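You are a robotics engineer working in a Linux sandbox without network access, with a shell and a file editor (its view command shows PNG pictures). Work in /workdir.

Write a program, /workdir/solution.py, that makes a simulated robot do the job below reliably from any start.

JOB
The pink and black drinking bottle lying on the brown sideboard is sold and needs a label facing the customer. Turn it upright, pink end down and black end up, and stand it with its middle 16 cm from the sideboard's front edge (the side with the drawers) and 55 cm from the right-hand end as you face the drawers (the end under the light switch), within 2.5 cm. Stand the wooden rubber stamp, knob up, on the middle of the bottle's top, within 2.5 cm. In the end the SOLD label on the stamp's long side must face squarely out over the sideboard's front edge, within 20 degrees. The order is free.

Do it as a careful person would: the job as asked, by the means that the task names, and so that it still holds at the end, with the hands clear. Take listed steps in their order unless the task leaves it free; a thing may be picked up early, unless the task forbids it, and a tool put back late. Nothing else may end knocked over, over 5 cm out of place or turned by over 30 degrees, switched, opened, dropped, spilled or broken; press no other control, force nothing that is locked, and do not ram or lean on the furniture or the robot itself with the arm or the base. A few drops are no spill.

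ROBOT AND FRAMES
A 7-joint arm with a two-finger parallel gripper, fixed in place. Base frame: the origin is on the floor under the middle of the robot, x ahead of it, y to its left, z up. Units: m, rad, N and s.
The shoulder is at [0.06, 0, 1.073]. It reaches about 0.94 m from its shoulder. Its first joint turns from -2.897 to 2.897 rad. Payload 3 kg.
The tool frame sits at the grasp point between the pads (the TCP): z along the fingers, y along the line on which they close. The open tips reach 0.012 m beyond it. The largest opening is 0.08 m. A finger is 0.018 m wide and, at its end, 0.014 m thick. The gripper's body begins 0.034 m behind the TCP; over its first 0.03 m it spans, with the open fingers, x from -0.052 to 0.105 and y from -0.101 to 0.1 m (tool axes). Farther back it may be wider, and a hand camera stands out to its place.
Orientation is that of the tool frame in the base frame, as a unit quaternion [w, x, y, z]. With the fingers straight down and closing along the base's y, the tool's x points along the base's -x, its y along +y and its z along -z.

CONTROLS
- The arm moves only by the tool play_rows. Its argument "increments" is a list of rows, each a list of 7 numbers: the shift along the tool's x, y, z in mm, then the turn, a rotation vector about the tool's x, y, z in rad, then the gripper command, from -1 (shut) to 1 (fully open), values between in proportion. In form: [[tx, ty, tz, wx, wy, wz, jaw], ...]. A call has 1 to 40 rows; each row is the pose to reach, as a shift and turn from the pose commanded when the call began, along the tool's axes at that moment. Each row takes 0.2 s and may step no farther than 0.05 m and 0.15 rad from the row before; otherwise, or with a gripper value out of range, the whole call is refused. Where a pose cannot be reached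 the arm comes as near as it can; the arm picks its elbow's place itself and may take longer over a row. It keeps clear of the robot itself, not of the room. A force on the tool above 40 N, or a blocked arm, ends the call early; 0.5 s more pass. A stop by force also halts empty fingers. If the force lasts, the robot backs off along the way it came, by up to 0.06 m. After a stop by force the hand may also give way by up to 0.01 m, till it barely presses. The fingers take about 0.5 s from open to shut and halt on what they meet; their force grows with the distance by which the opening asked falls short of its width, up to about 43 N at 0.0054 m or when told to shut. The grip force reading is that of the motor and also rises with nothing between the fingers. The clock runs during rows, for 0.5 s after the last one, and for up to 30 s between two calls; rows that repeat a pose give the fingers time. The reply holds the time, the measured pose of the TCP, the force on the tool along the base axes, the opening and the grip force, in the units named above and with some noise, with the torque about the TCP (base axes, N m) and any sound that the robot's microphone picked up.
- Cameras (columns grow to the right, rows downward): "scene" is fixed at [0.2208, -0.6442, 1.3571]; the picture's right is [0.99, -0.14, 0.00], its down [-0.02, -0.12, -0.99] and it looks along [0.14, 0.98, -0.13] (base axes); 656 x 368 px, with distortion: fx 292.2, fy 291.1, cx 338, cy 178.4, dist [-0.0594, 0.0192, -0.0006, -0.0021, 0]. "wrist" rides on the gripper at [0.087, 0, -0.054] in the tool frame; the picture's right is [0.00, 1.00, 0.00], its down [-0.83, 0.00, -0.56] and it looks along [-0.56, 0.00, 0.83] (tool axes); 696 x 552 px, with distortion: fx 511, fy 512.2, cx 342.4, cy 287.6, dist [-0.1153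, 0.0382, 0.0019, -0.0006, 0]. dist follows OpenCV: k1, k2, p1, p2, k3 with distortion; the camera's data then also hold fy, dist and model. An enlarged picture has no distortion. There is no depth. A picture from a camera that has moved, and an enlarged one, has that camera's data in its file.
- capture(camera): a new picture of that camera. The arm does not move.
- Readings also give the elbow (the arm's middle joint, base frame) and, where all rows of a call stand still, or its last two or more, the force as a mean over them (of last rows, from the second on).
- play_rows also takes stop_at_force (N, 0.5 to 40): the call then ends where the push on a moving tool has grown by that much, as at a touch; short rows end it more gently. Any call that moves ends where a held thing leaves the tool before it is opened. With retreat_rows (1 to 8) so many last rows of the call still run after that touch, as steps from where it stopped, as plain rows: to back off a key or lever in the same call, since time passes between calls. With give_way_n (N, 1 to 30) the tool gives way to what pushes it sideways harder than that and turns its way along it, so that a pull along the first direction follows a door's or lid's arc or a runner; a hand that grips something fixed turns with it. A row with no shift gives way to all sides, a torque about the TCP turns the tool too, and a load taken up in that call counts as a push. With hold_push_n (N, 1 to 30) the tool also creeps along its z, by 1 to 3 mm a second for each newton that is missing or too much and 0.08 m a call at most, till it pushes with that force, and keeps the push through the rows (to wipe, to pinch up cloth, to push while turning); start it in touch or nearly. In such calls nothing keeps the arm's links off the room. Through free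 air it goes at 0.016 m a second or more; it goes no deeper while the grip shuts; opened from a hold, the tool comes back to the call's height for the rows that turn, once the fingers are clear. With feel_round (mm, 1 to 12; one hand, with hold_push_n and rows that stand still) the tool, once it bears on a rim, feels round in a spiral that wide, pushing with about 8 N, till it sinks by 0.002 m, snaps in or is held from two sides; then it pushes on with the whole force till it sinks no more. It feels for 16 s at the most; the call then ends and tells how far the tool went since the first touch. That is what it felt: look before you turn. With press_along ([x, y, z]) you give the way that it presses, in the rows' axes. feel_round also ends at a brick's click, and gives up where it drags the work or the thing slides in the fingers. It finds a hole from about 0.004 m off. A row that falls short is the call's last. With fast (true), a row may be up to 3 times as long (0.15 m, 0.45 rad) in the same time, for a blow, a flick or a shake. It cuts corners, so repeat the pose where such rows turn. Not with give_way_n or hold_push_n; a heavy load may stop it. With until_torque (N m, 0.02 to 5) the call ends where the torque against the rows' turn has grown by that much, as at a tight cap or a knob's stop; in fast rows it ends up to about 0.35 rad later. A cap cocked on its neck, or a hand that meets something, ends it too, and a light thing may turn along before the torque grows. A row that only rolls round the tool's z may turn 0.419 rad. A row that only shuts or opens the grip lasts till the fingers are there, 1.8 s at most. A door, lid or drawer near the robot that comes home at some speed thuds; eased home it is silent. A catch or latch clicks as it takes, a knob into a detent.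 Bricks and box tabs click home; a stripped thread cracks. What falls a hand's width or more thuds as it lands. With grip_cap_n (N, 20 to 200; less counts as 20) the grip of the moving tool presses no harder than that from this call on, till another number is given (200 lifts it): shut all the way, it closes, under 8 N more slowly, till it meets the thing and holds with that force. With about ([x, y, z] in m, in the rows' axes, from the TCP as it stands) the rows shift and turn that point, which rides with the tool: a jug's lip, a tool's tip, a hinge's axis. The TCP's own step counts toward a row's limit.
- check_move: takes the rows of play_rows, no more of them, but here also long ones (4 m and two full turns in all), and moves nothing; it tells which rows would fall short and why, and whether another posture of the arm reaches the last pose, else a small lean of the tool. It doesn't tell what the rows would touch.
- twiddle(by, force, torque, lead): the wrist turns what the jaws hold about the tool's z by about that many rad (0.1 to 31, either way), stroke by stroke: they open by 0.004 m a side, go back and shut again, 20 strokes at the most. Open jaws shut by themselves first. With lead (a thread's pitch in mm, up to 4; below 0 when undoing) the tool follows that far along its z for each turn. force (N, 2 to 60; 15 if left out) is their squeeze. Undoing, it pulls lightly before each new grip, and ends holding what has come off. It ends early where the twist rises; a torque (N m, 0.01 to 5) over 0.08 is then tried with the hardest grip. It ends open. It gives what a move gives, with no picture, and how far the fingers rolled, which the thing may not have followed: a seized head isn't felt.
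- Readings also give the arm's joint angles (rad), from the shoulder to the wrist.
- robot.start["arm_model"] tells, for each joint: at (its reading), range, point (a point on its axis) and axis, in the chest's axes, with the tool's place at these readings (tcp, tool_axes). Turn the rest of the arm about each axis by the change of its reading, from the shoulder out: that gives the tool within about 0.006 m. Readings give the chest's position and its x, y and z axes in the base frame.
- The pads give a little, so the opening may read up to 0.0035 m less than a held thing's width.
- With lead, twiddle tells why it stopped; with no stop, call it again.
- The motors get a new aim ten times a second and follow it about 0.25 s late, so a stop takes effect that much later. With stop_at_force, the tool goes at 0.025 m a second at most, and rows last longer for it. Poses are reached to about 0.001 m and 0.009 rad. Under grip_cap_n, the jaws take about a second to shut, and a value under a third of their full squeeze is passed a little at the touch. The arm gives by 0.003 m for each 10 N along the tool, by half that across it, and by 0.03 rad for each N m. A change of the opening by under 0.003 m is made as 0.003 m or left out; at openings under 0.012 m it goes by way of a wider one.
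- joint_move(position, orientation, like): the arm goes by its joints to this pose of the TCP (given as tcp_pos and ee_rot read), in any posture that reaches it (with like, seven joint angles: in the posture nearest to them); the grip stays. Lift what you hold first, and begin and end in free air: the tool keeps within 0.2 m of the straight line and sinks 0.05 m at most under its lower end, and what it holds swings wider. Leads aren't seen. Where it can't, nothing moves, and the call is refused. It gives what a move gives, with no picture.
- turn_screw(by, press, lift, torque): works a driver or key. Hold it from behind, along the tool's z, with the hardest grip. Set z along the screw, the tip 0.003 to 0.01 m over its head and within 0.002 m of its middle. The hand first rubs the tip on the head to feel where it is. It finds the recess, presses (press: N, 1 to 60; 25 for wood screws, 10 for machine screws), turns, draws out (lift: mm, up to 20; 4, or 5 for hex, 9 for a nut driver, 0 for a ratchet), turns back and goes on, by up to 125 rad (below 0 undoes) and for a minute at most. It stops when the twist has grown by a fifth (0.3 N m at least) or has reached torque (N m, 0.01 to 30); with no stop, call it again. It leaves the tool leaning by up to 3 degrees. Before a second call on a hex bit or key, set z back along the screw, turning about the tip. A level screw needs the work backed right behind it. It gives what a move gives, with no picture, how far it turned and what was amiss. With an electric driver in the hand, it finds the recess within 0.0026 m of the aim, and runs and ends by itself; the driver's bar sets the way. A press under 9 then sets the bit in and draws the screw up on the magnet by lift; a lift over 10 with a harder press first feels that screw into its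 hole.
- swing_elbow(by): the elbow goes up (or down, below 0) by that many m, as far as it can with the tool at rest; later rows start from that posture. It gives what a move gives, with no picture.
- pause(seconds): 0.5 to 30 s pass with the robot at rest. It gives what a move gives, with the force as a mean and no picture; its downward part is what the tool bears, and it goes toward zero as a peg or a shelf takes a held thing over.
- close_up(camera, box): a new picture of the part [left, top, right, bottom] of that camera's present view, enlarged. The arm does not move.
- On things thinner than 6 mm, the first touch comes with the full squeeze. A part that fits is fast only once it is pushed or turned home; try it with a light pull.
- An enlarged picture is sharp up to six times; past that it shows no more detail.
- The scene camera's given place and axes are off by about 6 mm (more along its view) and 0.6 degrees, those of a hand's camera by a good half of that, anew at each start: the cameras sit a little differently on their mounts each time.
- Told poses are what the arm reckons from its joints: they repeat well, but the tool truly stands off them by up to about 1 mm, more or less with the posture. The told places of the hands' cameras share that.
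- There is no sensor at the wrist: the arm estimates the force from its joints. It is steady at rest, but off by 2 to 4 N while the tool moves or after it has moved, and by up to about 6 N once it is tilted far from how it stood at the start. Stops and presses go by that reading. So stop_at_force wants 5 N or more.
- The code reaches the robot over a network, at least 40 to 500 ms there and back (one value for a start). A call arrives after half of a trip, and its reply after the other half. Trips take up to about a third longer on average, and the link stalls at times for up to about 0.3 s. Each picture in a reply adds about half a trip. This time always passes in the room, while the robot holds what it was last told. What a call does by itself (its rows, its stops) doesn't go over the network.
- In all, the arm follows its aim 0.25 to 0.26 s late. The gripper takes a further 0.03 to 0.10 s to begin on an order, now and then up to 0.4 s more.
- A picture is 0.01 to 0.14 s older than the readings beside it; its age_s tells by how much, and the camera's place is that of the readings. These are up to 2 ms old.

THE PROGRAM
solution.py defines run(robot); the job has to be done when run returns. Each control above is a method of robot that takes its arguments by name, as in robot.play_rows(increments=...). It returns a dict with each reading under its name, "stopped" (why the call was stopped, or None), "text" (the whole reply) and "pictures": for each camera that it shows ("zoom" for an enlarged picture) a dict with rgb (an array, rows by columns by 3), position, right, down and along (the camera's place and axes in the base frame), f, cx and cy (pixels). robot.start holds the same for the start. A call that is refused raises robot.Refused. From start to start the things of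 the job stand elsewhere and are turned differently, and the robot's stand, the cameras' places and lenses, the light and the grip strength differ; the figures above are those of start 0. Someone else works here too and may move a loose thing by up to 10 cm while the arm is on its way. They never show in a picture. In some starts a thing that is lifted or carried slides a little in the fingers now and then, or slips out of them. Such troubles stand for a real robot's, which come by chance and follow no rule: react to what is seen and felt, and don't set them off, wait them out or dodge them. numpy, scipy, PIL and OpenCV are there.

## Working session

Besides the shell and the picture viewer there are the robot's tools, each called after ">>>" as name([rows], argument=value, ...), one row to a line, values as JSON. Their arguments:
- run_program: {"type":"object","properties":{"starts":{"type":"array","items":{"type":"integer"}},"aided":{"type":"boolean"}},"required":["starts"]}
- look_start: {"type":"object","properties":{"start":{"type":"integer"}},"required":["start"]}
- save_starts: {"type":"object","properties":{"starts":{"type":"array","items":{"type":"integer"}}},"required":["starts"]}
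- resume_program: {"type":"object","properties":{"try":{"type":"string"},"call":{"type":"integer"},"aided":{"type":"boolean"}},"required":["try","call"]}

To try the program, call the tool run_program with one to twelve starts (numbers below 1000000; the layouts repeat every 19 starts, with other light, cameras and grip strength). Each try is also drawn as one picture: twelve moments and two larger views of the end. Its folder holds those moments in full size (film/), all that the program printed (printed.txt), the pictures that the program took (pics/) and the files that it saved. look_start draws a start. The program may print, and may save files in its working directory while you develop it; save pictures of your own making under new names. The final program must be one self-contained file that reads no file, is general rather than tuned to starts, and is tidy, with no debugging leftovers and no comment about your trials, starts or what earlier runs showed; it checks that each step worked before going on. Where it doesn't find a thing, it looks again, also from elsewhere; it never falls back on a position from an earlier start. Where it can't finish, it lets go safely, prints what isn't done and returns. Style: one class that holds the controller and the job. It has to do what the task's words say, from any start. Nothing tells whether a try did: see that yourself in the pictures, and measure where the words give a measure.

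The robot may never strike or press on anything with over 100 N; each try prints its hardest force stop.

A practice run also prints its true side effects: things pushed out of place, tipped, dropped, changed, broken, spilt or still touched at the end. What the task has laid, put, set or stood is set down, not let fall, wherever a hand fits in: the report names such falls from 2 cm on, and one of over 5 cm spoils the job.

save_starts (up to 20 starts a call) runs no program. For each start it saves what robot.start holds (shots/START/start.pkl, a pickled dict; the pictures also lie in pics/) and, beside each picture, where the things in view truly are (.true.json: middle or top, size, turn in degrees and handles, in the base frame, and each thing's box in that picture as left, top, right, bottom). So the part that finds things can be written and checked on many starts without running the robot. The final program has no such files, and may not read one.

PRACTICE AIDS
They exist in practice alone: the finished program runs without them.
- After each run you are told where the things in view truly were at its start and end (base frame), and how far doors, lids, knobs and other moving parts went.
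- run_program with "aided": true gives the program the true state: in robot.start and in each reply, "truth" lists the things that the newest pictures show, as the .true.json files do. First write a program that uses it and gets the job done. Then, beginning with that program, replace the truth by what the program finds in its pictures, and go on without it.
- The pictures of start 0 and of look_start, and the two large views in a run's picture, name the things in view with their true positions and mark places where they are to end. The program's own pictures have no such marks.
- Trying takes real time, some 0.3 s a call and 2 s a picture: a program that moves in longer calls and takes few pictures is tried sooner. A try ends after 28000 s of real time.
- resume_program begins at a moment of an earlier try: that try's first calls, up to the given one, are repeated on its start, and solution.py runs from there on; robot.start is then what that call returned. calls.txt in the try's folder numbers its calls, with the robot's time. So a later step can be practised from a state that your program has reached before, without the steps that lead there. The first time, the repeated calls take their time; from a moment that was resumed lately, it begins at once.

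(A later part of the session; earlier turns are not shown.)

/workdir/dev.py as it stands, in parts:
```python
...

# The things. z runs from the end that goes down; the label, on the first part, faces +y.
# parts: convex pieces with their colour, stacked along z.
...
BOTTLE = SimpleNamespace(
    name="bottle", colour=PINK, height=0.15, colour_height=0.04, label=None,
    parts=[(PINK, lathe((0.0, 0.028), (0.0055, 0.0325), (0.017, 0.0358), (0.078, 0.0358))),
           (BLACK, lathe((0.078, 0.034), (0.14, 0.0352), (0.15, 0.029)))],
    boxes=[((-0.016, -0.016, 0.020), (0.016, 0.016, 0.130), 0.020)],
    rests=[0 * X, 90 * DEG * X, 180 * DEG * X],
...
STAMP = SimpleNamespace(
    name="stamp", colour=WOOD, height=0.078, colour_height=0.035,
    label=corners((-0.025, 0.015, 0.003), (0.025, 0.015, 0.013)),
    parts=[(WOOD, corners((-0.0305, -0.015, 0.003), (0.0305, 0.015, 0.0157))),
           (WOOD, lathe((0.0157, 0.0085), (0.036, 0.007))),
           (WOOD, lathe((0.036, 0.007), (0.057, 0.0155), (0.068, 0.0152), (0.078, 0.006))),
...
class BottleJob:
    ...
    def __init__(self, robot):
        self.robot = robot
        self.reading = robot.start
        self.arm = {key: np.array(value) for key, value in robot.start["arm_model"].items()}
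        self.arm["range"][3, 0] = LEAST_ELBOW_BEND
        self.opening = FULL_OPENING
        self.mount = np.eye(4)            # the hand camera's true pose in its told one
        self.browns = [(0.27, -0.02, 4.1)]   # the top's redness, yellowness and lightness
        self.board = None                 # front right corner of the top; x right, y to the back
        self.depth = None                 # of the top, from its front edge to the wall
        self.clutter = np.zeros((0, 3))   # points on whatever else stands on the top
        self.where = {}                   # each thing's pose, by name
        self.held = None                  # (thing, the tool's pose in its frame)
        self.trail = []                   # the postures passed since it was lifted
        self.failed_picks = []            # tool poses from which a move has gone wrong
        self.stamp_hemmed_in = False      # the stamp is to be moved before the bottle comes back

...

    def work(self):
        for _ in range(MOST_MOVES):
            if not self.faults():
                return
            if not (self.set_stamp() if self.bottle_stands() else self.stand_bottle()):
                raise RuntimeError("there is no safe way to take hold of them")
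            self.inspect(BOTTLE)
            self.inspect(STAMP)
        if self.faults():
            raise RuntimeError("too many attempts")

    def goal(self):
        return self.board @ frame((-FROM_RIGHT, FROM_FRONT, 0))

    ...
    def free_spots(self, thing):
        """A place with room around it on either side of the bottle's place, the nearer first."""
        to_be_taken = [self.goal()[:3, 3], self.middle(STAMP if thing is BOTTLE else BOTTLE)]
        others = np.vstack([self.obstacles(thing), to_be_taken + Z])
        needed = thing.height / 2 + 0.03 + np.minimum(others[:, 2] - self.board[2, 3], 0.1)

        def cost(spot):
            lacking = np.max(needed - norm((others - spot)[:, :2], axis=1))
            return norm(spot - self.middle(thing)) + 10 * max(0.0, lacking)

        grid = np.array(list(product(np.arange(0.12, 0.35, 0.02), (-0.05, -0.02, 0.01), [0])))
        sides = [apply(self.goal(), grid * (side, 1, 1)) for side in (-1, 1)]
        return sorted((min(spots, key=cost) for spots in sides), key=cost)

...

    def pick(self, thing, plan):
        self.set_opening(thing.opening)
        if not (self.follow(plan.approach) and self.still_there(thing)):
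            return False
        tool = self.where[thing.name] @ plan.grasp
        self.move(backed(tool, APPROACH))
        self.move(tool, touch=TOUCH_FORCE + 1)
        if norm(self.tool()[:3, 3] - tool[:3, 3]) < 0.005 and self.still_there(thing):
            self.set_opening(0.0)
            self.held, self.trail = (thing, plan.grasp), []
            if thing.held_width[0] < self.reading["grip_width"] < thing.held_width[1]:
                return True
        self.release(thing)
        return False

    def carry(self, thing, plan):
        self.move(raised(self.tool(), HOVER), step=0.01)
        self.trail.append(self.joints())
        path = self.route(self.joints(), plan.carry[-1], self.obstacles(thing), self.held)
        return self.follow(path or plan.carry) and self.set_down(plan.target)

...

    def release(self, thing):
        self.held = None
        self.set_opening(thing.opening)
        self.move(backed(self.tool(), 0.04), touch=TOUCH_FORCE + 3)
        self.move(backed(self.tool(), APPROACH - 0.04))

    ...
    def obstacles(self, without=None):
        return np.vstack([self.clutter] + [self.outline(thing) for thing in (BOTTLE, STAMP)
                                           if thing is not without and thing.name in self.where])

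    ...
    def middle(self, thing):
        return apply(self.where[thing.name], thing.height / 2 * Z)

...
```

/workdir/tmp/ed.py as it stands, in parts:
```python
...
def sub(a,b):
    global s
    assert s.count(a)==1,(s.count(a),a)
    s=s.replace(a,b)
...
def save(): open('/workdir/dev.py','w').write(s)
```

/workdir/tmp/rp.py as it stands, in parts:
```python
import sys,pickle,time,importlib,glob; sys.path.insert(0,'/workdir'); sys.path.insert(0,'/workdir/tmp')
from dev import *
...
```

```bash
cd /workdir && sed -n 800,1163p dev.py; cat tmp/mk.sh; cat tmp/ed.py
```

```text
            a = np.einsum("nij,nj->ni", cameras[first, :3, :3], first_rays)
            b = np.einsum("nij,nj->ni", cameras[second, :3, :3], second_rays)
            base, normal = cameras[second, :3, 3] - cameras[first, :3, 3], np.cross(a, b)
            miss = np.sum(normal * base, 1) / np.hypot(norm(np.cross(a, base), axis=1),
                                                       norm(np.cross(b, base), axis=1))
            distance = np.sum(np.cross(base, b) * normal, 1) / np.sum(normal ** 2, 1)
            return miss * pictures[0].matrix[0, 0], cameras[first, 2, 3] + distance * a[:, 2]

        seat, spread = np.zeros(6), np.repeat([0.003, 0.005], 3)
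        likely = np.abs(meet(seat)[0]) < 12
        for scale in (3.0, 0.7):
            seat = least_squares(lambda s: np.r_[meet(s)[0][likely], s / spread], seat,
                                 loss="cauchy", f_scale=scale, x_scale=spread).x
        self.mount = frame(seat[:3], seat[3:])
        miss, heights = meet(seat)
        heights = heights[np.abs(miss) < 1]
        counts, edges = np.histogram(heights, np.arange(0.3, SHOULDER[2], 0.004))
        peak = edges[np.argmax(np.convolve(counts, (1, 2, 1), "same"))] + 0.002
        return np.median(heights[np.abs(heights - peak) < 0.008])

    def follow_front_edge(self, start):
        """Look down on a point of the top, then work along the front edge till its corner shows."""
        outward = bearing(start - SHOULDER)
        for short in (0.06, 0.18, -0.02):
            lens = start - short * heading(outward) + 0.62 * Z
            self.travel(self.camera_pose(lens, outward, 3 * DEG, np.pi))
            pictures = [self.capture()]
            guess = frame(start - 0.2 * heading(outward), (outward - 90 * DEG) * Z)
            edge, length = self.front_edge(pictures, guess, 0.22, np.arange(-60, 61, 1.0))
            if length > 0.15:
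                break
        else:
            return pictures
        edge = edge @ frame((apply(inv(edge), start)[0], 0, 0))
        for index in range(8):
            edge = edge @ frame((0.16, 0, 0))
            if not self.travel(self.overhead(edge, 0.06 + 0.07 * (index % 2))):
                break
            pictures.append(self.capture())
            edge = self.front_edge(pictures[1:], edge, 0.07, np.arange(-3, 3.1, 0.5))[0]
            corner, length = self.right_end(pictures[-2:], edge @ frame((0.08, 0, 0)), 0.14)
            if length > 0.12:
                self.board = corner
                break
        return pictures

    def overhead(self, edge, inward):
        """The tool's pose for looking down on the top from inward of a point on the front edge."""
        lens = apply(edge, (0, inward, 0.62))
        azimuth = min(bearing(edge[:3, 1]), bearing(lens - SHOULDER) + 10 * DEG)
        return self.camera_pose(lens, azimuth, 12 * DEG, np.pi)

    def step_profile(self, pictures, line, span, search):
        """Near a pose's x axis, the line with the top on its +y side and light ground beyond.

        Gives its offset along y and the length over which it shows.
        """
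        cell = 0.002
        size = (int((span[1] - span[0]) / cell), int(2 * search / cell) + 5)
        plane = line @ frame((span[0], -search - 2 * cell, 0))
        total, views = 0.0, 0.0
        for picture in pictures:
            light, seen = self.flatten(picture, picture.light, plane, cell, size)
            seen = seen[:-4] & seen[4:]
            total += np.clip((light[:-4] - light[4:]) / 0.6, 0, 1) * (light[:-4] > 0.35) * seen
            views += seen
        profile = ndimage.gaussian_filter1d(np.sum(total / np.maximum(views, 1), axis=1) * cell, 1)
        return np.argmax(profile) * cell - search, profile.max()

    def front_edge(self, pictures, guess, search, turns):
        """The front edge that shows best near a guess of it, and over what length it shows."""
        lines = [guess @ frame(turn=turn * DEG * Z) for turn in turns]
        fits = [self.step_profile(pictures, line, (-0.9, 0.4), search) for line in lines]
        best = int(np.argmax([length for _, length in fits]))
        return lines[best] @ frame(fits[best][0] * Y), fits[best][1]

    def right_end(self, pictures, guess, search):
        """The corner that shows best near a guess of it, and over what length the end shows."""
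        line = guess @ frame(turn=90 * DEG * Z)
        offset, length = self.step_profile(pictures, line, (0, 0.35), search)
        return guess @ frame(-offset * X), length

    def wall_distance(self, pictures):
        """How far behind the front edge the yellow wall rises from the top."""
        plane, cell = self.board @ frame((-0.7, 0.25, 0)), 0.004
        flats = [self.flatten(p, p.yellowness, plane, cell, (100, 100)) for p in pictures]
        yellow = sum(np.sum((flat > 0.1) & seen, axis=1) for flat, seen in flats)
        share = yellow / np.maximum(sum(seen.sum(axis=1) for _, seen in flats), 1)
        return 0.25 + cell * np.argmax(np.append(share, 1.0) > 0.6)

    def map_clutter(self, pictures):
        """Points on whatever stands on the top.

        Where several pictures put an edge at one place, something reaches up to there.
        """
        floor = self.board @ frame((-1.37, 0, 0))
        extent, voxel = np.array([1.4, self.depth, 0.45]), np.array([0.006, 0.006, 0.005])
        votes = np.zeros((extent / voxel).astype(int) + 1, np.uint8)
        for points in self.edge_points(pictures, floor, extent):
            hits = np.zeros_like(votes)
            voxels = np.rint(apply(inv(floor), points) / voxel).astype(int)
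            hits[tuple(np.clip(voxels, 0, np.array(votes.shape) - 1).T)] = 1
            votes += hits
        groups, _ = ndimage.label(votes >= 2, np.ones((3, 3, 3)))
        weight = np.bincount(groups.ravel(), (votes >= 3).ravel())
        solid = (groups > 0) & (weight[groups] >= 5)
        tops = (solid * np.arange(votes.shape[2])).max(axis=2)
        points = [(i, j, k) for i, j in np.argwhere(tops >= 2) for k in range(tops[i, j], 0, -2)]
        return apply(floor, np.reshape(points, (-1, 3)) * voxel)

    def edge_points(self, pictures, floor, extent):
        """For each picture, where in a box over the top the edges that it shows lie.

        The pictures are laid over each other at one height after another, and an edge gets the
        height at which they agree best.
        """
        def blur(image, radius):
            return cv2.GaussianBlur(image, (0, 0), radius)

        cell, levels = 0.003, np.arange(0, extent[2], 0.005)
        size = (int(extent[0] / cell), int(extent[1] / cell))
        greys = [blur(picture.grey, 1.0) for picture in pictures]
        edges = [np.argwhere(cv2.Canny(np.uint8(255 * grey), 12, 28) * picture.clear)[:, ::-1]
                 for picture, grey in zip(pictures, greys)]
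        scores = [np.zeros((len(levels), len(pixels)), np.float32) for pixels in edges]
        for index, level in enumerate(levels):
            plane, details, views = raised(floor, level), [], 0
            for picture, grey in zip(pictures, greys):
                flat, seen = self.flatten(picture, grey, plane, cell, size)
                detail = flat - blur(flat, 1.3)
                details.append(seen * detail / np.sqrt(blur(detail ** 2, 2) + 1.6e-5))
                views = views + seen
            products = sum(details) ** 2 - sum(detail ** 2 for detail in details)
            agreement = blur(products, 2) / np.maximum(views * (views - 1), 12)
            for picture, pixels, score in zip(pictures, edges, scores):
                to_cells = inv(self.homography(picture, plane, cell))
                x, y, w = to_cells @ np.c_[pixels, np.ones(len(pixels))].T
                score[index] = ndimage.map_coordinates(agreement, (y / w, x / w), order=0)
        for picture, pixels, score in zip(pictures, edges, scores):
            sure = score.max(axis=0) > 0.25
            heights = floor[2, 3] + levels[score.argmax(axis=0)]
            yield self.on_level(picture, pixels[sure], heights[sure])

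    def erase(self, thing):
        """Take a thing out of the clutter: it is tracked by itself."""
        local = apply(inv(self.where[thing.name]), self.clutter)
        own = np.zeros(len(local), bool)
        for low, high, radius in thing.boxes:
            own |= norm(local - np.clip(local, low, high), axis=1) < radius + 0.018
        self.clutter = self.clutter[~own]

    # ------------------------------------------------------------------ the things

    def inspect(self, thing):
        """Measure a thing's pose on close views, searching for it if it is not where it was."""
        pictures = []
        for _ in range(MOST_LOOKS):
            pictures = pictures[-2:] + [self.close_view(thing, pictures)]
            if self.recognise(thing, pictures) > 0.15:
                if self.sharpen(thing, pictures):
                    return
            elif len(pictures) > 1:
                self.search(thing)
                pictures = []
        del self.where[thing.name]
        raise RuntimeError(f"the {thing.name} cannot be made out")

    def search(self, thing):
        """Look over the whole top, from above and then from the front, till a thing shows."""
        last = self.middle(thing) if thing.name in self.where else self.goal()[:3, 3]
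        stations = [self.board @ frame(-x * X) for x in (0.15, 0.35, 0.55, 0.75, 0.95, 1.1)]
        stations.sort(key=lambda edge: norm(edge[:3, 3] - last))
        pictures, evidence = [], 0.0
        for tool in ([self.overhead(edge, 0.1) for edge in stations]
                     + [self.lookout(bearing(edge[:3, 3] - SHOULDER), 0.3) for edge in stations]):
            if evidence < 0.3 and self.travel(tool):
                pictures.append(self.capture())
                evidence = self.recognise(thing, pictures)
        if evidence < 0.15:
            self.where.pop(thing.name, None)
            raise RuntimeError(f"the {thing.name} is not to be seen on the sideboard")

    def close_view(self, thing, earlier):
        """A picture of a thing from a new side; for the stamp, onto one of its long sides."""
        pose, target = self.where[thing.name], self.middle(thing)
        everything, others = self.obstacles(), self.obstacles(thing) - target
        others = others[norm(others, axis=1) > 0.045]
        used = [target - self.camera(picture)[:3, 3] for picture in earlier]
        views = []
        for azimuth, pitch, distance in product(np.arange(0, 360, 15) * DEG,
                                                (12 * DEG, 28 * DEG, 44 * DEG), (0.28, 0.36)):
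            sight = np.sin(pitch) * heading(azimuth) - np.cos(pitch) * Z
            tool = self.camera_pose(target - distance * sight, azimuth, pitch)
            if (all(angle(sight, other) > 25 * DEG for other in used)
                    and self.gaps(tool, HAND_BOXES, everything).min() > 0.03):
                hidden = np.any(norm(np.cross(others[others @ sight < 0], sight), axis=1) < 0.04)
                local = sight @ pose[:3, :3]
                shows = abs(local[1]) if thing is STAMP else norm(local[:2])
                views.append((3 * distance + 3 * hidden - 2 * min(shows, 0.65), tool))
        strains = self.postures([tool for _, tool in views], self.joints())[1]
        views = [(cost + strain, tool) for (cost, tool), strain in zip(views, strains)]
        for _, tool in cheapest(views, 12):
            if self.travel(tool):
                break
        return self.capture()

    def candidates(self, thing, picture):
        """Poses on the top in which a thing could be what a picture shows of its colour."""
        rests = [self.settled(thing, frame(turn=turn), self.board[2, 3]) for turn in thing.rests]
        if thing is STAMP and BOTTLE.name in self.where and self.upright(BOTTLE):
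            rests += [raised(rest, BOTTLE.height) for rest in rests]
        poses = []
        for blob, rest in product(self.blobs(picture, thing.colour), rests):
            guesses = []
            for yaw in np.arange(0, 360, 20) * DEG:
                pose = frame(turn=yaw * Z) @ rest
                centre = apply(pose, thing.colour_height * Z)
                pose = frame(self.on_level(picture, [blob], centre[2])[0] - centre) @ pose
                if self.possible(thing, pose):
                    guesses.append((-self.compare(thing, pose, picture)[0], pose))
            poses += [self.fit(thing, pose, [picture], (0.05, 0.05, 0, 0, 0, 1.0))
                      for cost, pose in cheapest(guesses, 2) if cost < 0]
        return [pose for pose in poses if self.possible(thing, pose)]

    def possible(self, thing, pose):
        """Whether the top, or the bottle, would bear a thing in this pose."""
        x, y, z = apply(inv(self.board) @ pose, thing.height / 2 * Z)
        if z > BOTTLE.height:
            return norm((apply(pose, thing.height / 2 * Z) - self.bottle_top())[:2]) < 0.12
        return -1.35 < x < 0.01 and -0.01 < y < self.depth

    def in_view(self, thing, pose, picture):
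        pixels = self.project(picture, apply(pose, np.outer((0, 0.5, 1), thing.height * Z)))
        return ndimage.map_coordinates(picture.clear, pixels.T[::-1], order=0).all()

    def recognise(self, thing, pictures):
        """Take the pose that the pictures bear out best; gives the weight of that evidence."""
        best = 0.0
        for picture in pictures:
            if thing.name not in picture.candidates:
                picture.candidates[thing.name] = self.candidates(thing, picture)
            for pose in picture.candidates[thing.name]:
                evidence = sum(max(0.0, self.match(thing, pose, other) - 0.5)
                               for other in pictures if self.in_view(thing, pose, other))
                if evidence > max(best, 0.15):
                    best, self.where[thing.name] = evidence, pose
        return best

    def sharpen(self, thing, pictures):
        """Refine a thing's pose on the pictures that show it. False unless two bear it out."""
        def score(pose):
            return sum(self.compare(thing, pose, picture)[0] for picture in pictures)

        pose = self.where[thing.name]
        pictures = [picture for picture in pictures if self.in_view(thing, pose, picture)
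                    and self.match(thing, pose, picture) > 0.35]
        if len(pictures) < 2:
            return False
        starts = [pose] if thing.label is None else [pose, pose @ frame(turn=np.pi * Z)]
        poses = sorted((self.fit(thing, start, pictures, (0.02, 0.02, 0, 0, 0, 0.5))
                        for start in starts), key=score, reverse=True)
        if len(poses) > 1 and score(poses[1]) > 0.98 * score(poses[0]):
            return False
        leaning = self.fit(thing, poses[0], pictures, (0.02, 0.02, 0.02, 0.3, 0.3, 0.5))
        pose = leaning if score(leaning) > 1.08 * score(poses[0]) else poses[0]
        if sum(self.match(thing, pose, picture) > 0.7 for picture in pictures) < 2:
            return False
        self.where[thing.name] = pose
        return True

    def still_there(self, thing, picture=None):
        """False if a new picture shows a thing to be gone; a slight shift is taken over."""
        picture, before = picture or self.capture(), self.where[thing.name]
        if self.compare(thing, before, picture)[1] < 2000:
            return True
        pose = self.fit(thing, before, [picture], (0.01, 0.01, 0, 0, 0, 0.2))
        old, new = self.match(thing, before, picture), self.match(thing, pose, picture)
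        if norm(apply(pose, thing.height / 2 * Z) - self.middle(thing)) > 0.012:
            return old > max(0.45, 0.85 * new)
        if new > 0.75:
            self.where[thing.name] = pose
        return new > 0.45

    def measure_hold(self, picture):
        """See how the held thing now sits in the fingers."""
        (thing, grasp), tool = self.held, self.tool()
        play = (0.008, 0.001, 0.008, 0.03, 0.12, 0.1)
        pose = self.fit(thing, tool @ inv(grasp), [picture], play, tool)
        if self.match(thing, pose, picture) > 0.6:
            self.held = (thing, inv(pose) @ tool)

    def fit(self, thing, pose, pictures, spread, axes=None):
        """Shift and turn a pose to cover the thing's colours best.

        spread tells how far it is expected to be off, along and about the given axes (by
        default the base's, at the thing's middle); a zero holds that freedom fixed.
        """
        if axes is None:
            axes = frame(apply(pose, thing.height / 2 * Z))
        spread = np.array(spread)
        free, local = spread > 0, inv(axes) @ pose
        unit = np.repeat([1.0, 2 / thing.height], 3)[free]
        area = max(sum(self.compare(thing, pose, picture)[1] for picture in pictures), 100)

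        def moved(values):
            change = np.zeros(6)
            change[free] = values * unit
            return axes @ frame(change[:3], change[3:]) @ local

        def cost(values):
            score = sum(self.compare(thing, moved(values), picture)[0] for picture in pictures)
            return 0.002 * np.sum((values * unit / spread[free]) ** 2) - score / area

        values = np.zeros(len(unit))
        for step in (0.005, 0.002):
            simplex = values + step * np.vstack([np.zeros(len(unit)), np.eye(len(unit))])
            values = minimize(cost, values, method="Nelder-Mead",
                              options={"initial_simplex": simplex, "xatol": 2e-4, "fatol": 1e-3}).x
        return moved(values)

    def draw(self, thing, pose, picture, margin=0):
        """The thing's colours as a picture would show them, and the window that they lie in."""
        eye = apply(inv(pose), self.camera(picture)[:3, 3])
        far_to_near = sorted(thing.parts, key=lambda part: -abs(part[1][:, 2].mean() - eye[2]))
        label_shows = thing.label is not None and eye[1] > thing.label[0, 1]
        shapes = []
        for part in far_to_near:
            shapes.append(part)
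            if label_shows and part is thing.parts[0]:
                shapes.append((PAPER, thing.label))
        pixels = self.project(picture, apply(pose, np.vstack([points for _, points in shapes])))
        size = picture.clear.shape[::-1]
        pixels = np.clip(pixels, -5000, 5000)
        low = np.clip(pixels.min(axis=0) - margin, 0, np.subtract(size, 1)).astype(int)
        high = np.clip(pixels.max(axis=0) + margin + 2, low + 1, size).astype(int)
        canvas = np.zeros((high - low)[::-1], np.uint8)
        pixels, first = np.int32((pixels - low) * 16), 0
        for colour, points in shapes:
            hull = cv2.convexHull(pixels[first:first + len(points)])
            cv2.fillConvexPoly(canvas, hull, colour, shift=4)
            first += len(points)
        return canvas, np.s_[low[1]:high[1], low[0]:high[0]]

    def compare(self, thing, pose, picture):
        """The sum of the votes for a thing's colours where it would show, and that area."""
        canvas, window = self.draw(thing, pose, picture)
        score = sum(float(picture.votes[colour][window][canvas == colour].sum())
                    for colour in {colour for colour, _ in thing.parts})
        return score, np.count_nonzero(canvas)

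    def match(self, thing, pose, picture):
        """From 0 to 1: how well the colours show where they should, the main one only there."""
        canvas, window = self.draw(thing, pose, picture, margin=12)
        both, either = 0, 0
        for colour in {colour for colour, _ in thing.parts}:
            votes = picture.votes[colour][window]
            model = (canvas == colour) & (votes != 0)
            both += np.count_nonzero(model & (votes > 0))
            either += np.count_nonzero(model | ((votes > 0) & (colour == thing.colour)))
        return both / max(either, 400)


def run(robot):
    BottleJob(robot).run()
#!/bin/bash
# usage: mk.sh [drops, e.g. s, b, bs]
cd /workdir; cat dev.py tmp/hook.py | sed "s/^_DROP = ''/_DROP = '$1'/" > solution.py; python3 -m py_compile solution.py && echo built
s=open('/workdir/dev.py').read()
def sub(a,b):
    global s
    assert s.count(a)==1,(s.count(a),a)
    s=s.replace(a,b)
def section(start,end,new):
    global s
    i=s.index(start); k=s.index(end,i); s=s[:i]+new+s[k:]
def save(): open('/workdir/dev.py','w').write(s)
```

```bash
cd /workdir && cat > tmp/e_polish.py <<'EOF'
import sys; sys.path.insert(0,'/workdir/tmp')
from ed import *
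sub('''        self.browns = [(0.27, -0.02, 4.1)]   # the top's redness, yellowness and lightness
''','''        self.browns = [BROWN]             # the top's colour, as each picture has shown it
''')
sub('''# The things. z runs''','''# The sideboard's top: its redness, yellowness and lightness, as logarithms.
BROWN = (0.27, -0.02, 4.1)

# The things. z runs''')
sub('''        to_be_taken = [self.goal()[:3, 3], self.middle(STAMP if thing is BOTTLE else BOTTLE)]
        others = np.vstack([self.obstacles(thing), to_be_taken + Z])
''','''        # The hand has work to do at these two points, so they count as tall obstacles.
        keep_free = [self.goal()[:3, 3], self.middle(STAMP if thing is BOTTLE else BOTTLE)]
        others = np.vstack([self.obstacles(thing), keep_free + Z])
''')
sub('''    def pick(self, thing, plan):
''','''    def pick(self, thing, plan):
        """Close in on a thing, if it is still there, and grip it. True if it is held."""
''')
sub('''    def carry(self, thing, plan):
''','''    def carry(self, thing, plan):
        """Lift the held thing and bring it to its target. True if it was set down there."""
''')
sub('''    def release(self, thing):
''','''    def release(self, thing):
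        """Open the fingers and draw them back along their length."""
''')
sub('''    def work(self):
''','''    def work(self):
        """Make one move at a time and look at both things after it, till nothing is amiss."""
''')
save()
EOF
cp dev.py tmp/dev_v4.py && python3 tmp/e_polish.py && python3 -m py_compile dev.py && awk 'length>100' dev.py | wc -l && cp dev.py solution.py && grep -n "truth\|open(\|print(" solution.py
```

```text
0
166:            print(f"Not done: {'; '.join(self.faults()) or 'the last check'} ({trouble}).")
```

>>> run_program(starts=[100,101,102,103,104,105,106,107,108,109,110,111], aided=false)

```text
start 100: the program ran to its end; ended at 154 s after 106 calls; force stops 0; side effects: none; picture: runs/019_start100/film.png
truly, at the start (base frame, m): child flask middle [0.315, 0.64, 0.836], turned 135.0 degrees; sideboard top top [0.421, 0.605, 0.8], turned -45.0 degrees; rubber stamp middle [0.515, 0.249, 0.839], turned -115.0 degrees
truly, at the end (base frame, m): child flask middle [0.456, 0.489, 0.875], turned 111.0 degrees; sideboard top top [0.421, 0.605, 0.8], turned -45.0 degrees; rubber stamp middle [0.459, 0.491, 0.989], turned -47.0 degrees
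truly, parts that move: radio tuning knob turns from 0 (shut) to 270 (open) degrees: 0 at the start, 0 to 0 on the way, 0 at the end; radio volume knob turns from 0 (shut) to 270 (open) degrees: 0 at the start, 0 to 0 on the way, 0 at the end; rechargeable desk fan speed dial turns from 0 (shut) to 120 (open) degrees: 0 at the start, 0 to 0 on the way, 0 at the end; rechargeable desk fan vanes turns from 0 (shut) to 180 (open) degrees: 0 at the start, 0 to 0 on the way, 0 at the end; top sideboard drawer slides from 0 (shut) to 328 (open) mm: 0 at the start, 0 to 0 on the way, 0 at the end; right sideboard door turns from 0 (shut) to 108 (open) degrees: 0 at the start, 0 to 0 on the way, 0 at the end

start 101: the program ran to its end; ended at 164 s after 110 calls; force stops 0; side effects: none; picture: runs/019_start101/film.png
truly, at the start (base frame, m): child flask middle [0.35, 0.746, 0.836], turned 135.0 degrees; sideboard top top [0.457, 0.711, 0.8], turned -45.0 degrees; rubber stamp middle [0.597, 0.563, 0.839], turned -115.0 degrees
truly, at the end (base frame, m): child flask middle [0.493, 0.595, 0.875], turned 112.0 degrees; sideboard top top [0.457, 0.711, 0.8], turned -45.0 degrees; rubber stamp middle [0.494, 0.597, 0.989], turned -46.0 degrees
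truly, parts that move: radio tuning knob turns from 0 (shut) to 270 (open) degrees: 0 at the start, 0 to 0 on the way, 0 at the end; rechargeable desk fan speed dial turns from 0 (shut) to 120 (open) degrees: 0 at the start, 0 to 0 on the way, 0 at the end; radio volume knob turns from 0 (shut) to 270 (open) degrees: 0 at the start, 0 to 0 on the way, 0 at the end; top sideboard drawer slides from 0 (shut) to 328 (open) mm: 0 at the start, 0 to 0 on the way, 0 at the end

start 102: the program ran to its end; ended at 182 s after 99 calls; force stops 0; side effects: none; picture: runs/019_start102/film.png
truly, at the start (base frame, m): child flask middle [0.315, 0.711, 0.836], turned 135.0 degrees; sideboard top top [0.421, 0.676, 0.8], turned -45.0 degrees; rubber stamp middle [0.688, 0.309, 0.839], turned -115.0 degrees; tall stick tin middle [0.757, 0.191, 0.895], turned 135.0 degrees
truly, at the end (base frame, m): child flask middle [0.455, 0.559, 0.875], turned 81.0 degrees; sideboard top top [0.421, 0.676, 0.8], turned -45.0 degrees; rubber stamp middle [0.454, 0.559, 0.989], turned -45.0 degrees
truly, parts that move: radio tuning knob turns from 0 (shut) to 270 (open) degrees: 0 at the start, 0 to 0 on the way, 0 at the end; radio volume knob turns from 0 (shut) to 270 (open) degrees: 0 at the start, 0 to 0 on the way, 0 at the end; top sideboard drawer slides from 0 (shut) to 328 (open) mm: 0 at the start, 0 to 0 on the way, 0 at the end; right sideboard door turns from 0 (shut) to 108 (open) degrees: 0 at the start, 0 to 0 on the way, 0 at the end

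start 103: the program ran to its end; ended at 176 s after 110 calls; force stops 0; side effects: none; picture: runs/019_start103/film.png
truly, at the start (base frame, m): child flask middle [0.35, 0.746, 0.836], turned 135.0 degrees; sideboard top top [0.457, 0.711, 0.8], turned -45.0 degrees; rubber stamp middle [0.613, 0.325, 0.839], turned -115.0 degrees
truly, at the end (base frame, m): child flask middle [0.493, 0.593, 0.875], turned 112.0 degrees; sideboard top top [0.457, 0.711, 0.8], turned -45.0 degrees; rubber stamp middle [0.494, 0.593, 0.989], turned -45.0 degrees
truly, parts that move: light switch rocker turns from -7 (shut) to 7 (open) degrees: 7 at the start, 7 to 7 on the way, 7 at the end; second light switch rocker turns from -7 (shut) to 7 (open) degrees: 7 at the start, 7 to 7 on the way, 7 at the end; third light switch rocker turns from -7 (shut) to 7 (open) degrees: 7 at the start, 7 to 7 on the way, 7 at the end; radio tuning knob turns from 0 (shut) to 270 (open) degrees: 0 at the start, 0 to 0 on the way, 0 at the end; radio volume knob turns from 0 (shut) to 270 (open) degrees: 0 at the start, 0 to 0 on the way, 0 at the end; top sideboard drawer slides from 0 (shut) to 328 (open) mm: 0 at the start, 0 to 0 on the way, 0 at the end; rechargeable desk fan speed dial turns from 0 (shut) to 120 (open) degrees: 0 at the start, 0 to 0 on the way, 0 at the end; second socket switch turns from -7 (shut) to 7 (open) degrees: 7 at the start, 7 to 7 on the way, 7 at the end

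start 104: the program ran to its end; ended at 156 s after 106 calls; force stops 0; side effects: none; picture: runs/019_start104/film.png
truly, at the start (base frame, m): child flask middle [0.279, 0.675, 0.836], turned 135.0 degrees; sideboard top top [0.386, 0.641, 0.8], turned -45.0 degrees; rubber stamp middle [0.663, 0.248, 0.839], turned -115.0 degrees; radio tuning knob middle [0.396, 0.779, 0.856], turned to 0.0 degrees (shut 0.0, open 270.0); radio volume knob middle [0.362, 0.812, 0.856], turned to 0.0 degrees (shut 0.0, open 270.0); radio middle [0.362, 0.885, 0.896], turned -45.0 degrees
truly, at the end (base frame, m): child flask middle [0.42, 0.524, 0.875], turned 129.0 degrees; sideboard top top [0.386, 0.641, 0.8], turned -45.0 degrees; rubber stamp middle [0.419, 0.525, 0.989], turned -43.0 degrees
truly, parts that move: radio tuning knob turns from 0 (shut) to 270 (open) degrees: 0 at the start, 0 to 0 on the way, 0 at the end; radio volume knob turns from 0 (shut) to 270 (open) degrees: 0 at the start, 0 to 0 on the way, 0 at the end

start 105: the program ran to its end; ended at 171 s after 106 calls; force stops 0; side effects: none; picture: runs/019_start105/film.png
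truly, at the start (base frame, m): child flask middle [0.279, 0.746, 0.836], turned 135.0 degrees; sideboard top top [0.386, 0.711, 0.8], turned -45.0 degrees; rubber stamp middle [0.496, 0.465, 0.839], turned -115.0 degrees
truly, at the end (base frame, m): child flask middle [0.419, 0.593, 0.875], turned 142.0 degrees; sideboard top top [0.386, 0.711, 0.8], turned -45.0 degrees; rubber stamp middle [0.42, 0.595, 0.989], turned -47.0 degrees
truly, parts that move: light switch rocker turns from -7 (shut) to 7 (open) degrees: 7 at the start, 7 to 7 on the way, 7 at the end; second light switch rocker turns from -7 (shut) to 7 (open) degrees: 7 at the start, 7 to 7 on the way, 7 at the end; third light switch rocker turns from -7 (shut) to 7 (open) degrees: 7 at the start, 7 to 7 on the way, 7 at the end; radio tuning knob turns from 0 (shut) to 270 (open) degrees: 0 at the start, 0 to 0 on the way, 0 at the end; radio volume knob turns from 0 (shut) to 270 (open) degrees: 0 at the start, 0 to 0 on the way, 0 at the end; top sideboard drawer slides from 0 (shut) to 328 (open) mm: 0 at the start, 0 to 0 on the way, 0 at the end; rechargeable desk fan speed dial turns from 0 (shut) to 120 (open) degrees: 0 at the start, 0 to 0 on the way, 0 at the end; rechargeable desk fan vanes turns from 0 (shut) to 180 (open) degrees: 0 at the start, 0 to 0 on the way, 0 at the end

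start 106: the program ran to its end; ended at 183 s after 104 calls; force stops 0; side effects: none; picture: runs/019_start106/film.png
truly, at the start (base frame, m): child flask middle [0.279, 0.675, 0.836], turned 135.0 degrees; sideboard top top [0.386, 0.641, 0.8], turned -45.0 degrees; rubber stamp middle [0.466, 0.364, 0.839], turned -115.0 degrees
truly, at the end (base frame, m): child flask middle [0.421, 0.525, 0.875], turned 126.0 degrees; sideboard top top [0.386, 0.641, 0.8], turned -45.0 degrees; rubber stamp middle [0.421, 0.526, 0.989], turned -44.0 degrees
truly, parts that move: light switch rocker turns from -7 (shut) to 7 (open) degrees: 7 at the start, 7 to 7 on the way, 7 at the end; second light switch rocker turns from -7 (shut) to 7 (open) degrees: 7 at the start, 7 to 7 on the way, 7 at the end; third light switch rocker turns from -7 (shut) to 7 (open) degrees: 7 at the start, 7 to 7 on the way, 7 at the end; radio tuning knob turns from 0 (shut) to 270 (open) degrees: 0 at the start, 0 to 0 on the way, 0 at the end; radio volume knob turns from 0 (shut) to 270 (open) degrees: 0 at the start, 0 to 0 on the way, 0 at the end; top sideboard drawer slides from 0 (shut) to 328 (open) mm: 0 at the start, 0 to 0 on the way, 0 at the end; second socket switch turns from -7 (shut) to 7 (open) degrees: 7 at the start, 7 to 7 on the way, 7 at the end; rechargeable desk fan vanes turns from 0 (shut) to 180 (open) degrees: 0 at the start, 0 to 0 on the way, 0 at the end

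start 107: the program ran to its end; ended at 188 s after 115 calls; force stops 0; side effects: none; picture: runs/019_start107/film.png
truly, at the start (base frame, m): child flask middle [0.315, 0.64, 0.836], turned 135.0 degrees; sideboard top top [0.421, 0.605, 0.8], turned -45.0 degrees; rubber stamp middle [0.625, 0.491, 0.839], turned -115.0 degrees; tall stick tin middle [0.757, 0.12, 0.895], turned 135.0 degrees
truly, at the end (base frame, m): child flask middle [0.455, 0.488, 0.875], turned 112.0 degrees; sideboard top top [0.421, 0.605, 0.8], turned -45.0 degrees; rubber stamp middle [0.455, 0.489, 0.989], turned -45.0 degrees
truly, parts that move: light switch rocker turns from -7 (shut) to 7 (open) degrees: 7 at the start, 7 to 7 on the way, 7 at the end; second light switch rocker turns from -7 (shut) to 7 (open) degrees: 7 at the start, 7 to 7 on the way, 7 at the end; radio tuning knob turns from 0 (shut) to 270 (open) degrees: 0 at the start, 0 to 0 on the way, 0 at the end; radio volume knob turns from 0 (shut) to 270 (open) degrees: 0 at the start, 0 to 0 on the way, 0 at the end; top sideboard drawer slides from 0 (shut) to 328 (open) mm: 0 at the start, 0 to 0 on the way, 0 at the end; second socket switch turns from -7 (shut) to 7 (open) degrees: 7 at the start, 7 to 7 on the way, 7 at the end; rechargeable desk fan vanes turns from 0 (shut) to 180 (open) degrees: 0 at the start, 0 to 0 on the way, 0 at the end; socket switch turns from -7 (shut) to 7 (open) degrees: -7 at the start, -7 to -7 on the way, -7 at the end

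start 108: the program ran to its end; ended at 196 s after 107 calls; force stops 0; side effects: none; picture: runs/019_start108/film.png
truly, at the start (base frame, m): child flask middle [0.279, 0.746, 0.836], turned 135.0 degrees; sideboard top top [0.386, 0.711, 0.8], turned -45.0 degrees; rubber stamp middle [0.492, 0.434, 0.839], turned -115.0 degrees
truly, at the end (base frame, m): child flask middle [0.424, 0.595, 0.875], turned 127.0 degrees; sideboard top top [0.386, 0.711, 0.8], turned -45.0 degrees; rubber stamp middle [0.424, 0.599, 0.989], turned -46.0 degrees
truly, parts that move: radio tuning knob turns from 0 (shut) to 270 (open) degrees: 0 at the start, 0 to 0 on the way, 0 at the end; radio volume knob turns from 0 (shut) to 270 (open) degrees: 0 at the start, 0 to 0 on the way, 0 at the end; top sideboard drawer slides from 0 (shut) to 328 (open) mm: 0 at the start, 0 to 0 on the way, 0 at the end

start 109: the program ran to its end; ended at 102 s after 61 calls; force stops 0; side effects: none; picture: runs/019_start109/film.png
truly, at the start (base frame, m): child flask middle [0.315, 0.781, 0.836], turned 135.0 degrees; sideboard top top [0.421, 0.747, 0.8], turned -45.0 degrees; rubber stamp middle [0.698, 0.4, 0.839], turned -115.0 degrees
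truly, at the end (base frame, m): child flask middle [0.315, 0.781, 0.836], turned 135.0 degrees; sideboard top top [0.421, 0.747, 0.8], turned -45.0 degrees; rubber stamp middle [0.698, 0.4, 0.839], turned -115.0 degrees
truly, parts that move: radio tuning knob turns from 0 (shut) to 270 (open) degrees: 0 at the start, 0 to 0 on the way, 0 at the end; radio volume knob turns from 0 (shut) to 270 (open) degrees: 0 at the start, 0 to 0 on the way, 0 at the end; top sideboard drawer slides from 0 (shut) to 328 (open) mm: 0 at the start, 0 to 0 on the way, 0 at the end
Not done: the bottle does not stand at its place; the stamp does not stand on the bottle with its label to the front (there is no safe way to take hold of them).

start 110: the program ran to its end; ended at 190 s after 107 calls; force stops 0; side effects: none; picture: runs/019_start110/film.png
truly, at the start (base frame, m): child flask middle [0.385, 0.711, 0.836], turned 135.0 degrees; sideboard top top [0.492, 0.676, 0.8], turned -45.0 degrees; rubber stamp middle [0.537, 0.397, 0.839], turned -115.0 degrees
truly, at the end (base frame, m): child flask middle [0.525, 0.56, 0.875], turned 97.0 degrees; sideboard top top [0.492, 0.676, 0.8], turned -45.0 degrees; rubber stamp middle [0.525, 0.561, 0.989], turned -44.0 degrees
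truly, parts that move: radio tuning knob turns from 0 (shut) to 270 (open) degrees: 0 at the start, 0 to 0 on the way, 0 at the end; top sideboard drawer slides from 0 (shut) to 328 (open) mm: 0 at the start, 0 to 0 on the way, 0 at the end; radio volume knob turns from 0 (shut) to 270 (open) degrees: 0 at the start, 0 to 0 on the way, 0 at the end

start 111: the program ran to its end; ended at 189 s after 103 calls; force stops 0; side effects: none; picture: runs/019_start111/film.png
truly, at the start (base frame, m): child flask middle [0.315, 0.711, 0.836], turned 135.0 degrees; sideboard top top [0.421, 0.676, 0.8], turned -45.0 degrees; rubber stamp middle [0.564, 0.378, 0.839], turned -115.0 degrees; tall stick tin middle [0.757, 0.191, 0.895], turned 135.0 degrees; ink pad middle [0.679, 0.452, 0.808], turned -45.0 degrees
truly, at the end (base frame, m): child flask middle [0.458, 0.557, 0.875], turned 112.0 degrees; sideboard top top [0.421, 0.676, 0.8], turned -45.0 degrees; rubber stamp middle [0.458, 0.558, 0.989], turned -43.0 degrees
truly, parts that move: light switch rocker turns from -7 (shut) to 7 (open) degrees: 7 at the start, 7 to 7 on the way, 7 at the end; second light switch rocker turns from -7 (shut) to 7 (open) degrees: 7 at the start, 7 to 7 on the way, 7 at the end; third light switch rocker turns from -7 (shut) to 7 (open) degrees: 7 at the start, 7 to 7 on the way, 7 at the end; radio tuning knob turns from 0 (shut) to 270 (open) degrees: 0 at the start, 0 to 0 on the way, 0 at the end; radio volume knob turns from 0 (shut) to 270 (open) degrees: 0 at the start, 0 to 0 on the way, 0 at the end; top sideboard drawer slides from 0 (shut) to 328 (open) mm: 0 at the start, 0 to 0 on the way, 0 at the end; rechargeable desk fan speed dial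 turns from 0 (shut) to 120 (open) degrees: 0 at the start, 0 to 0 on the way, 0 at the end; right sideboard door turns from 0 (shut) to 108 (open) degrees: 0 at the start, 0 to 0 on the way, 0 at the end
```

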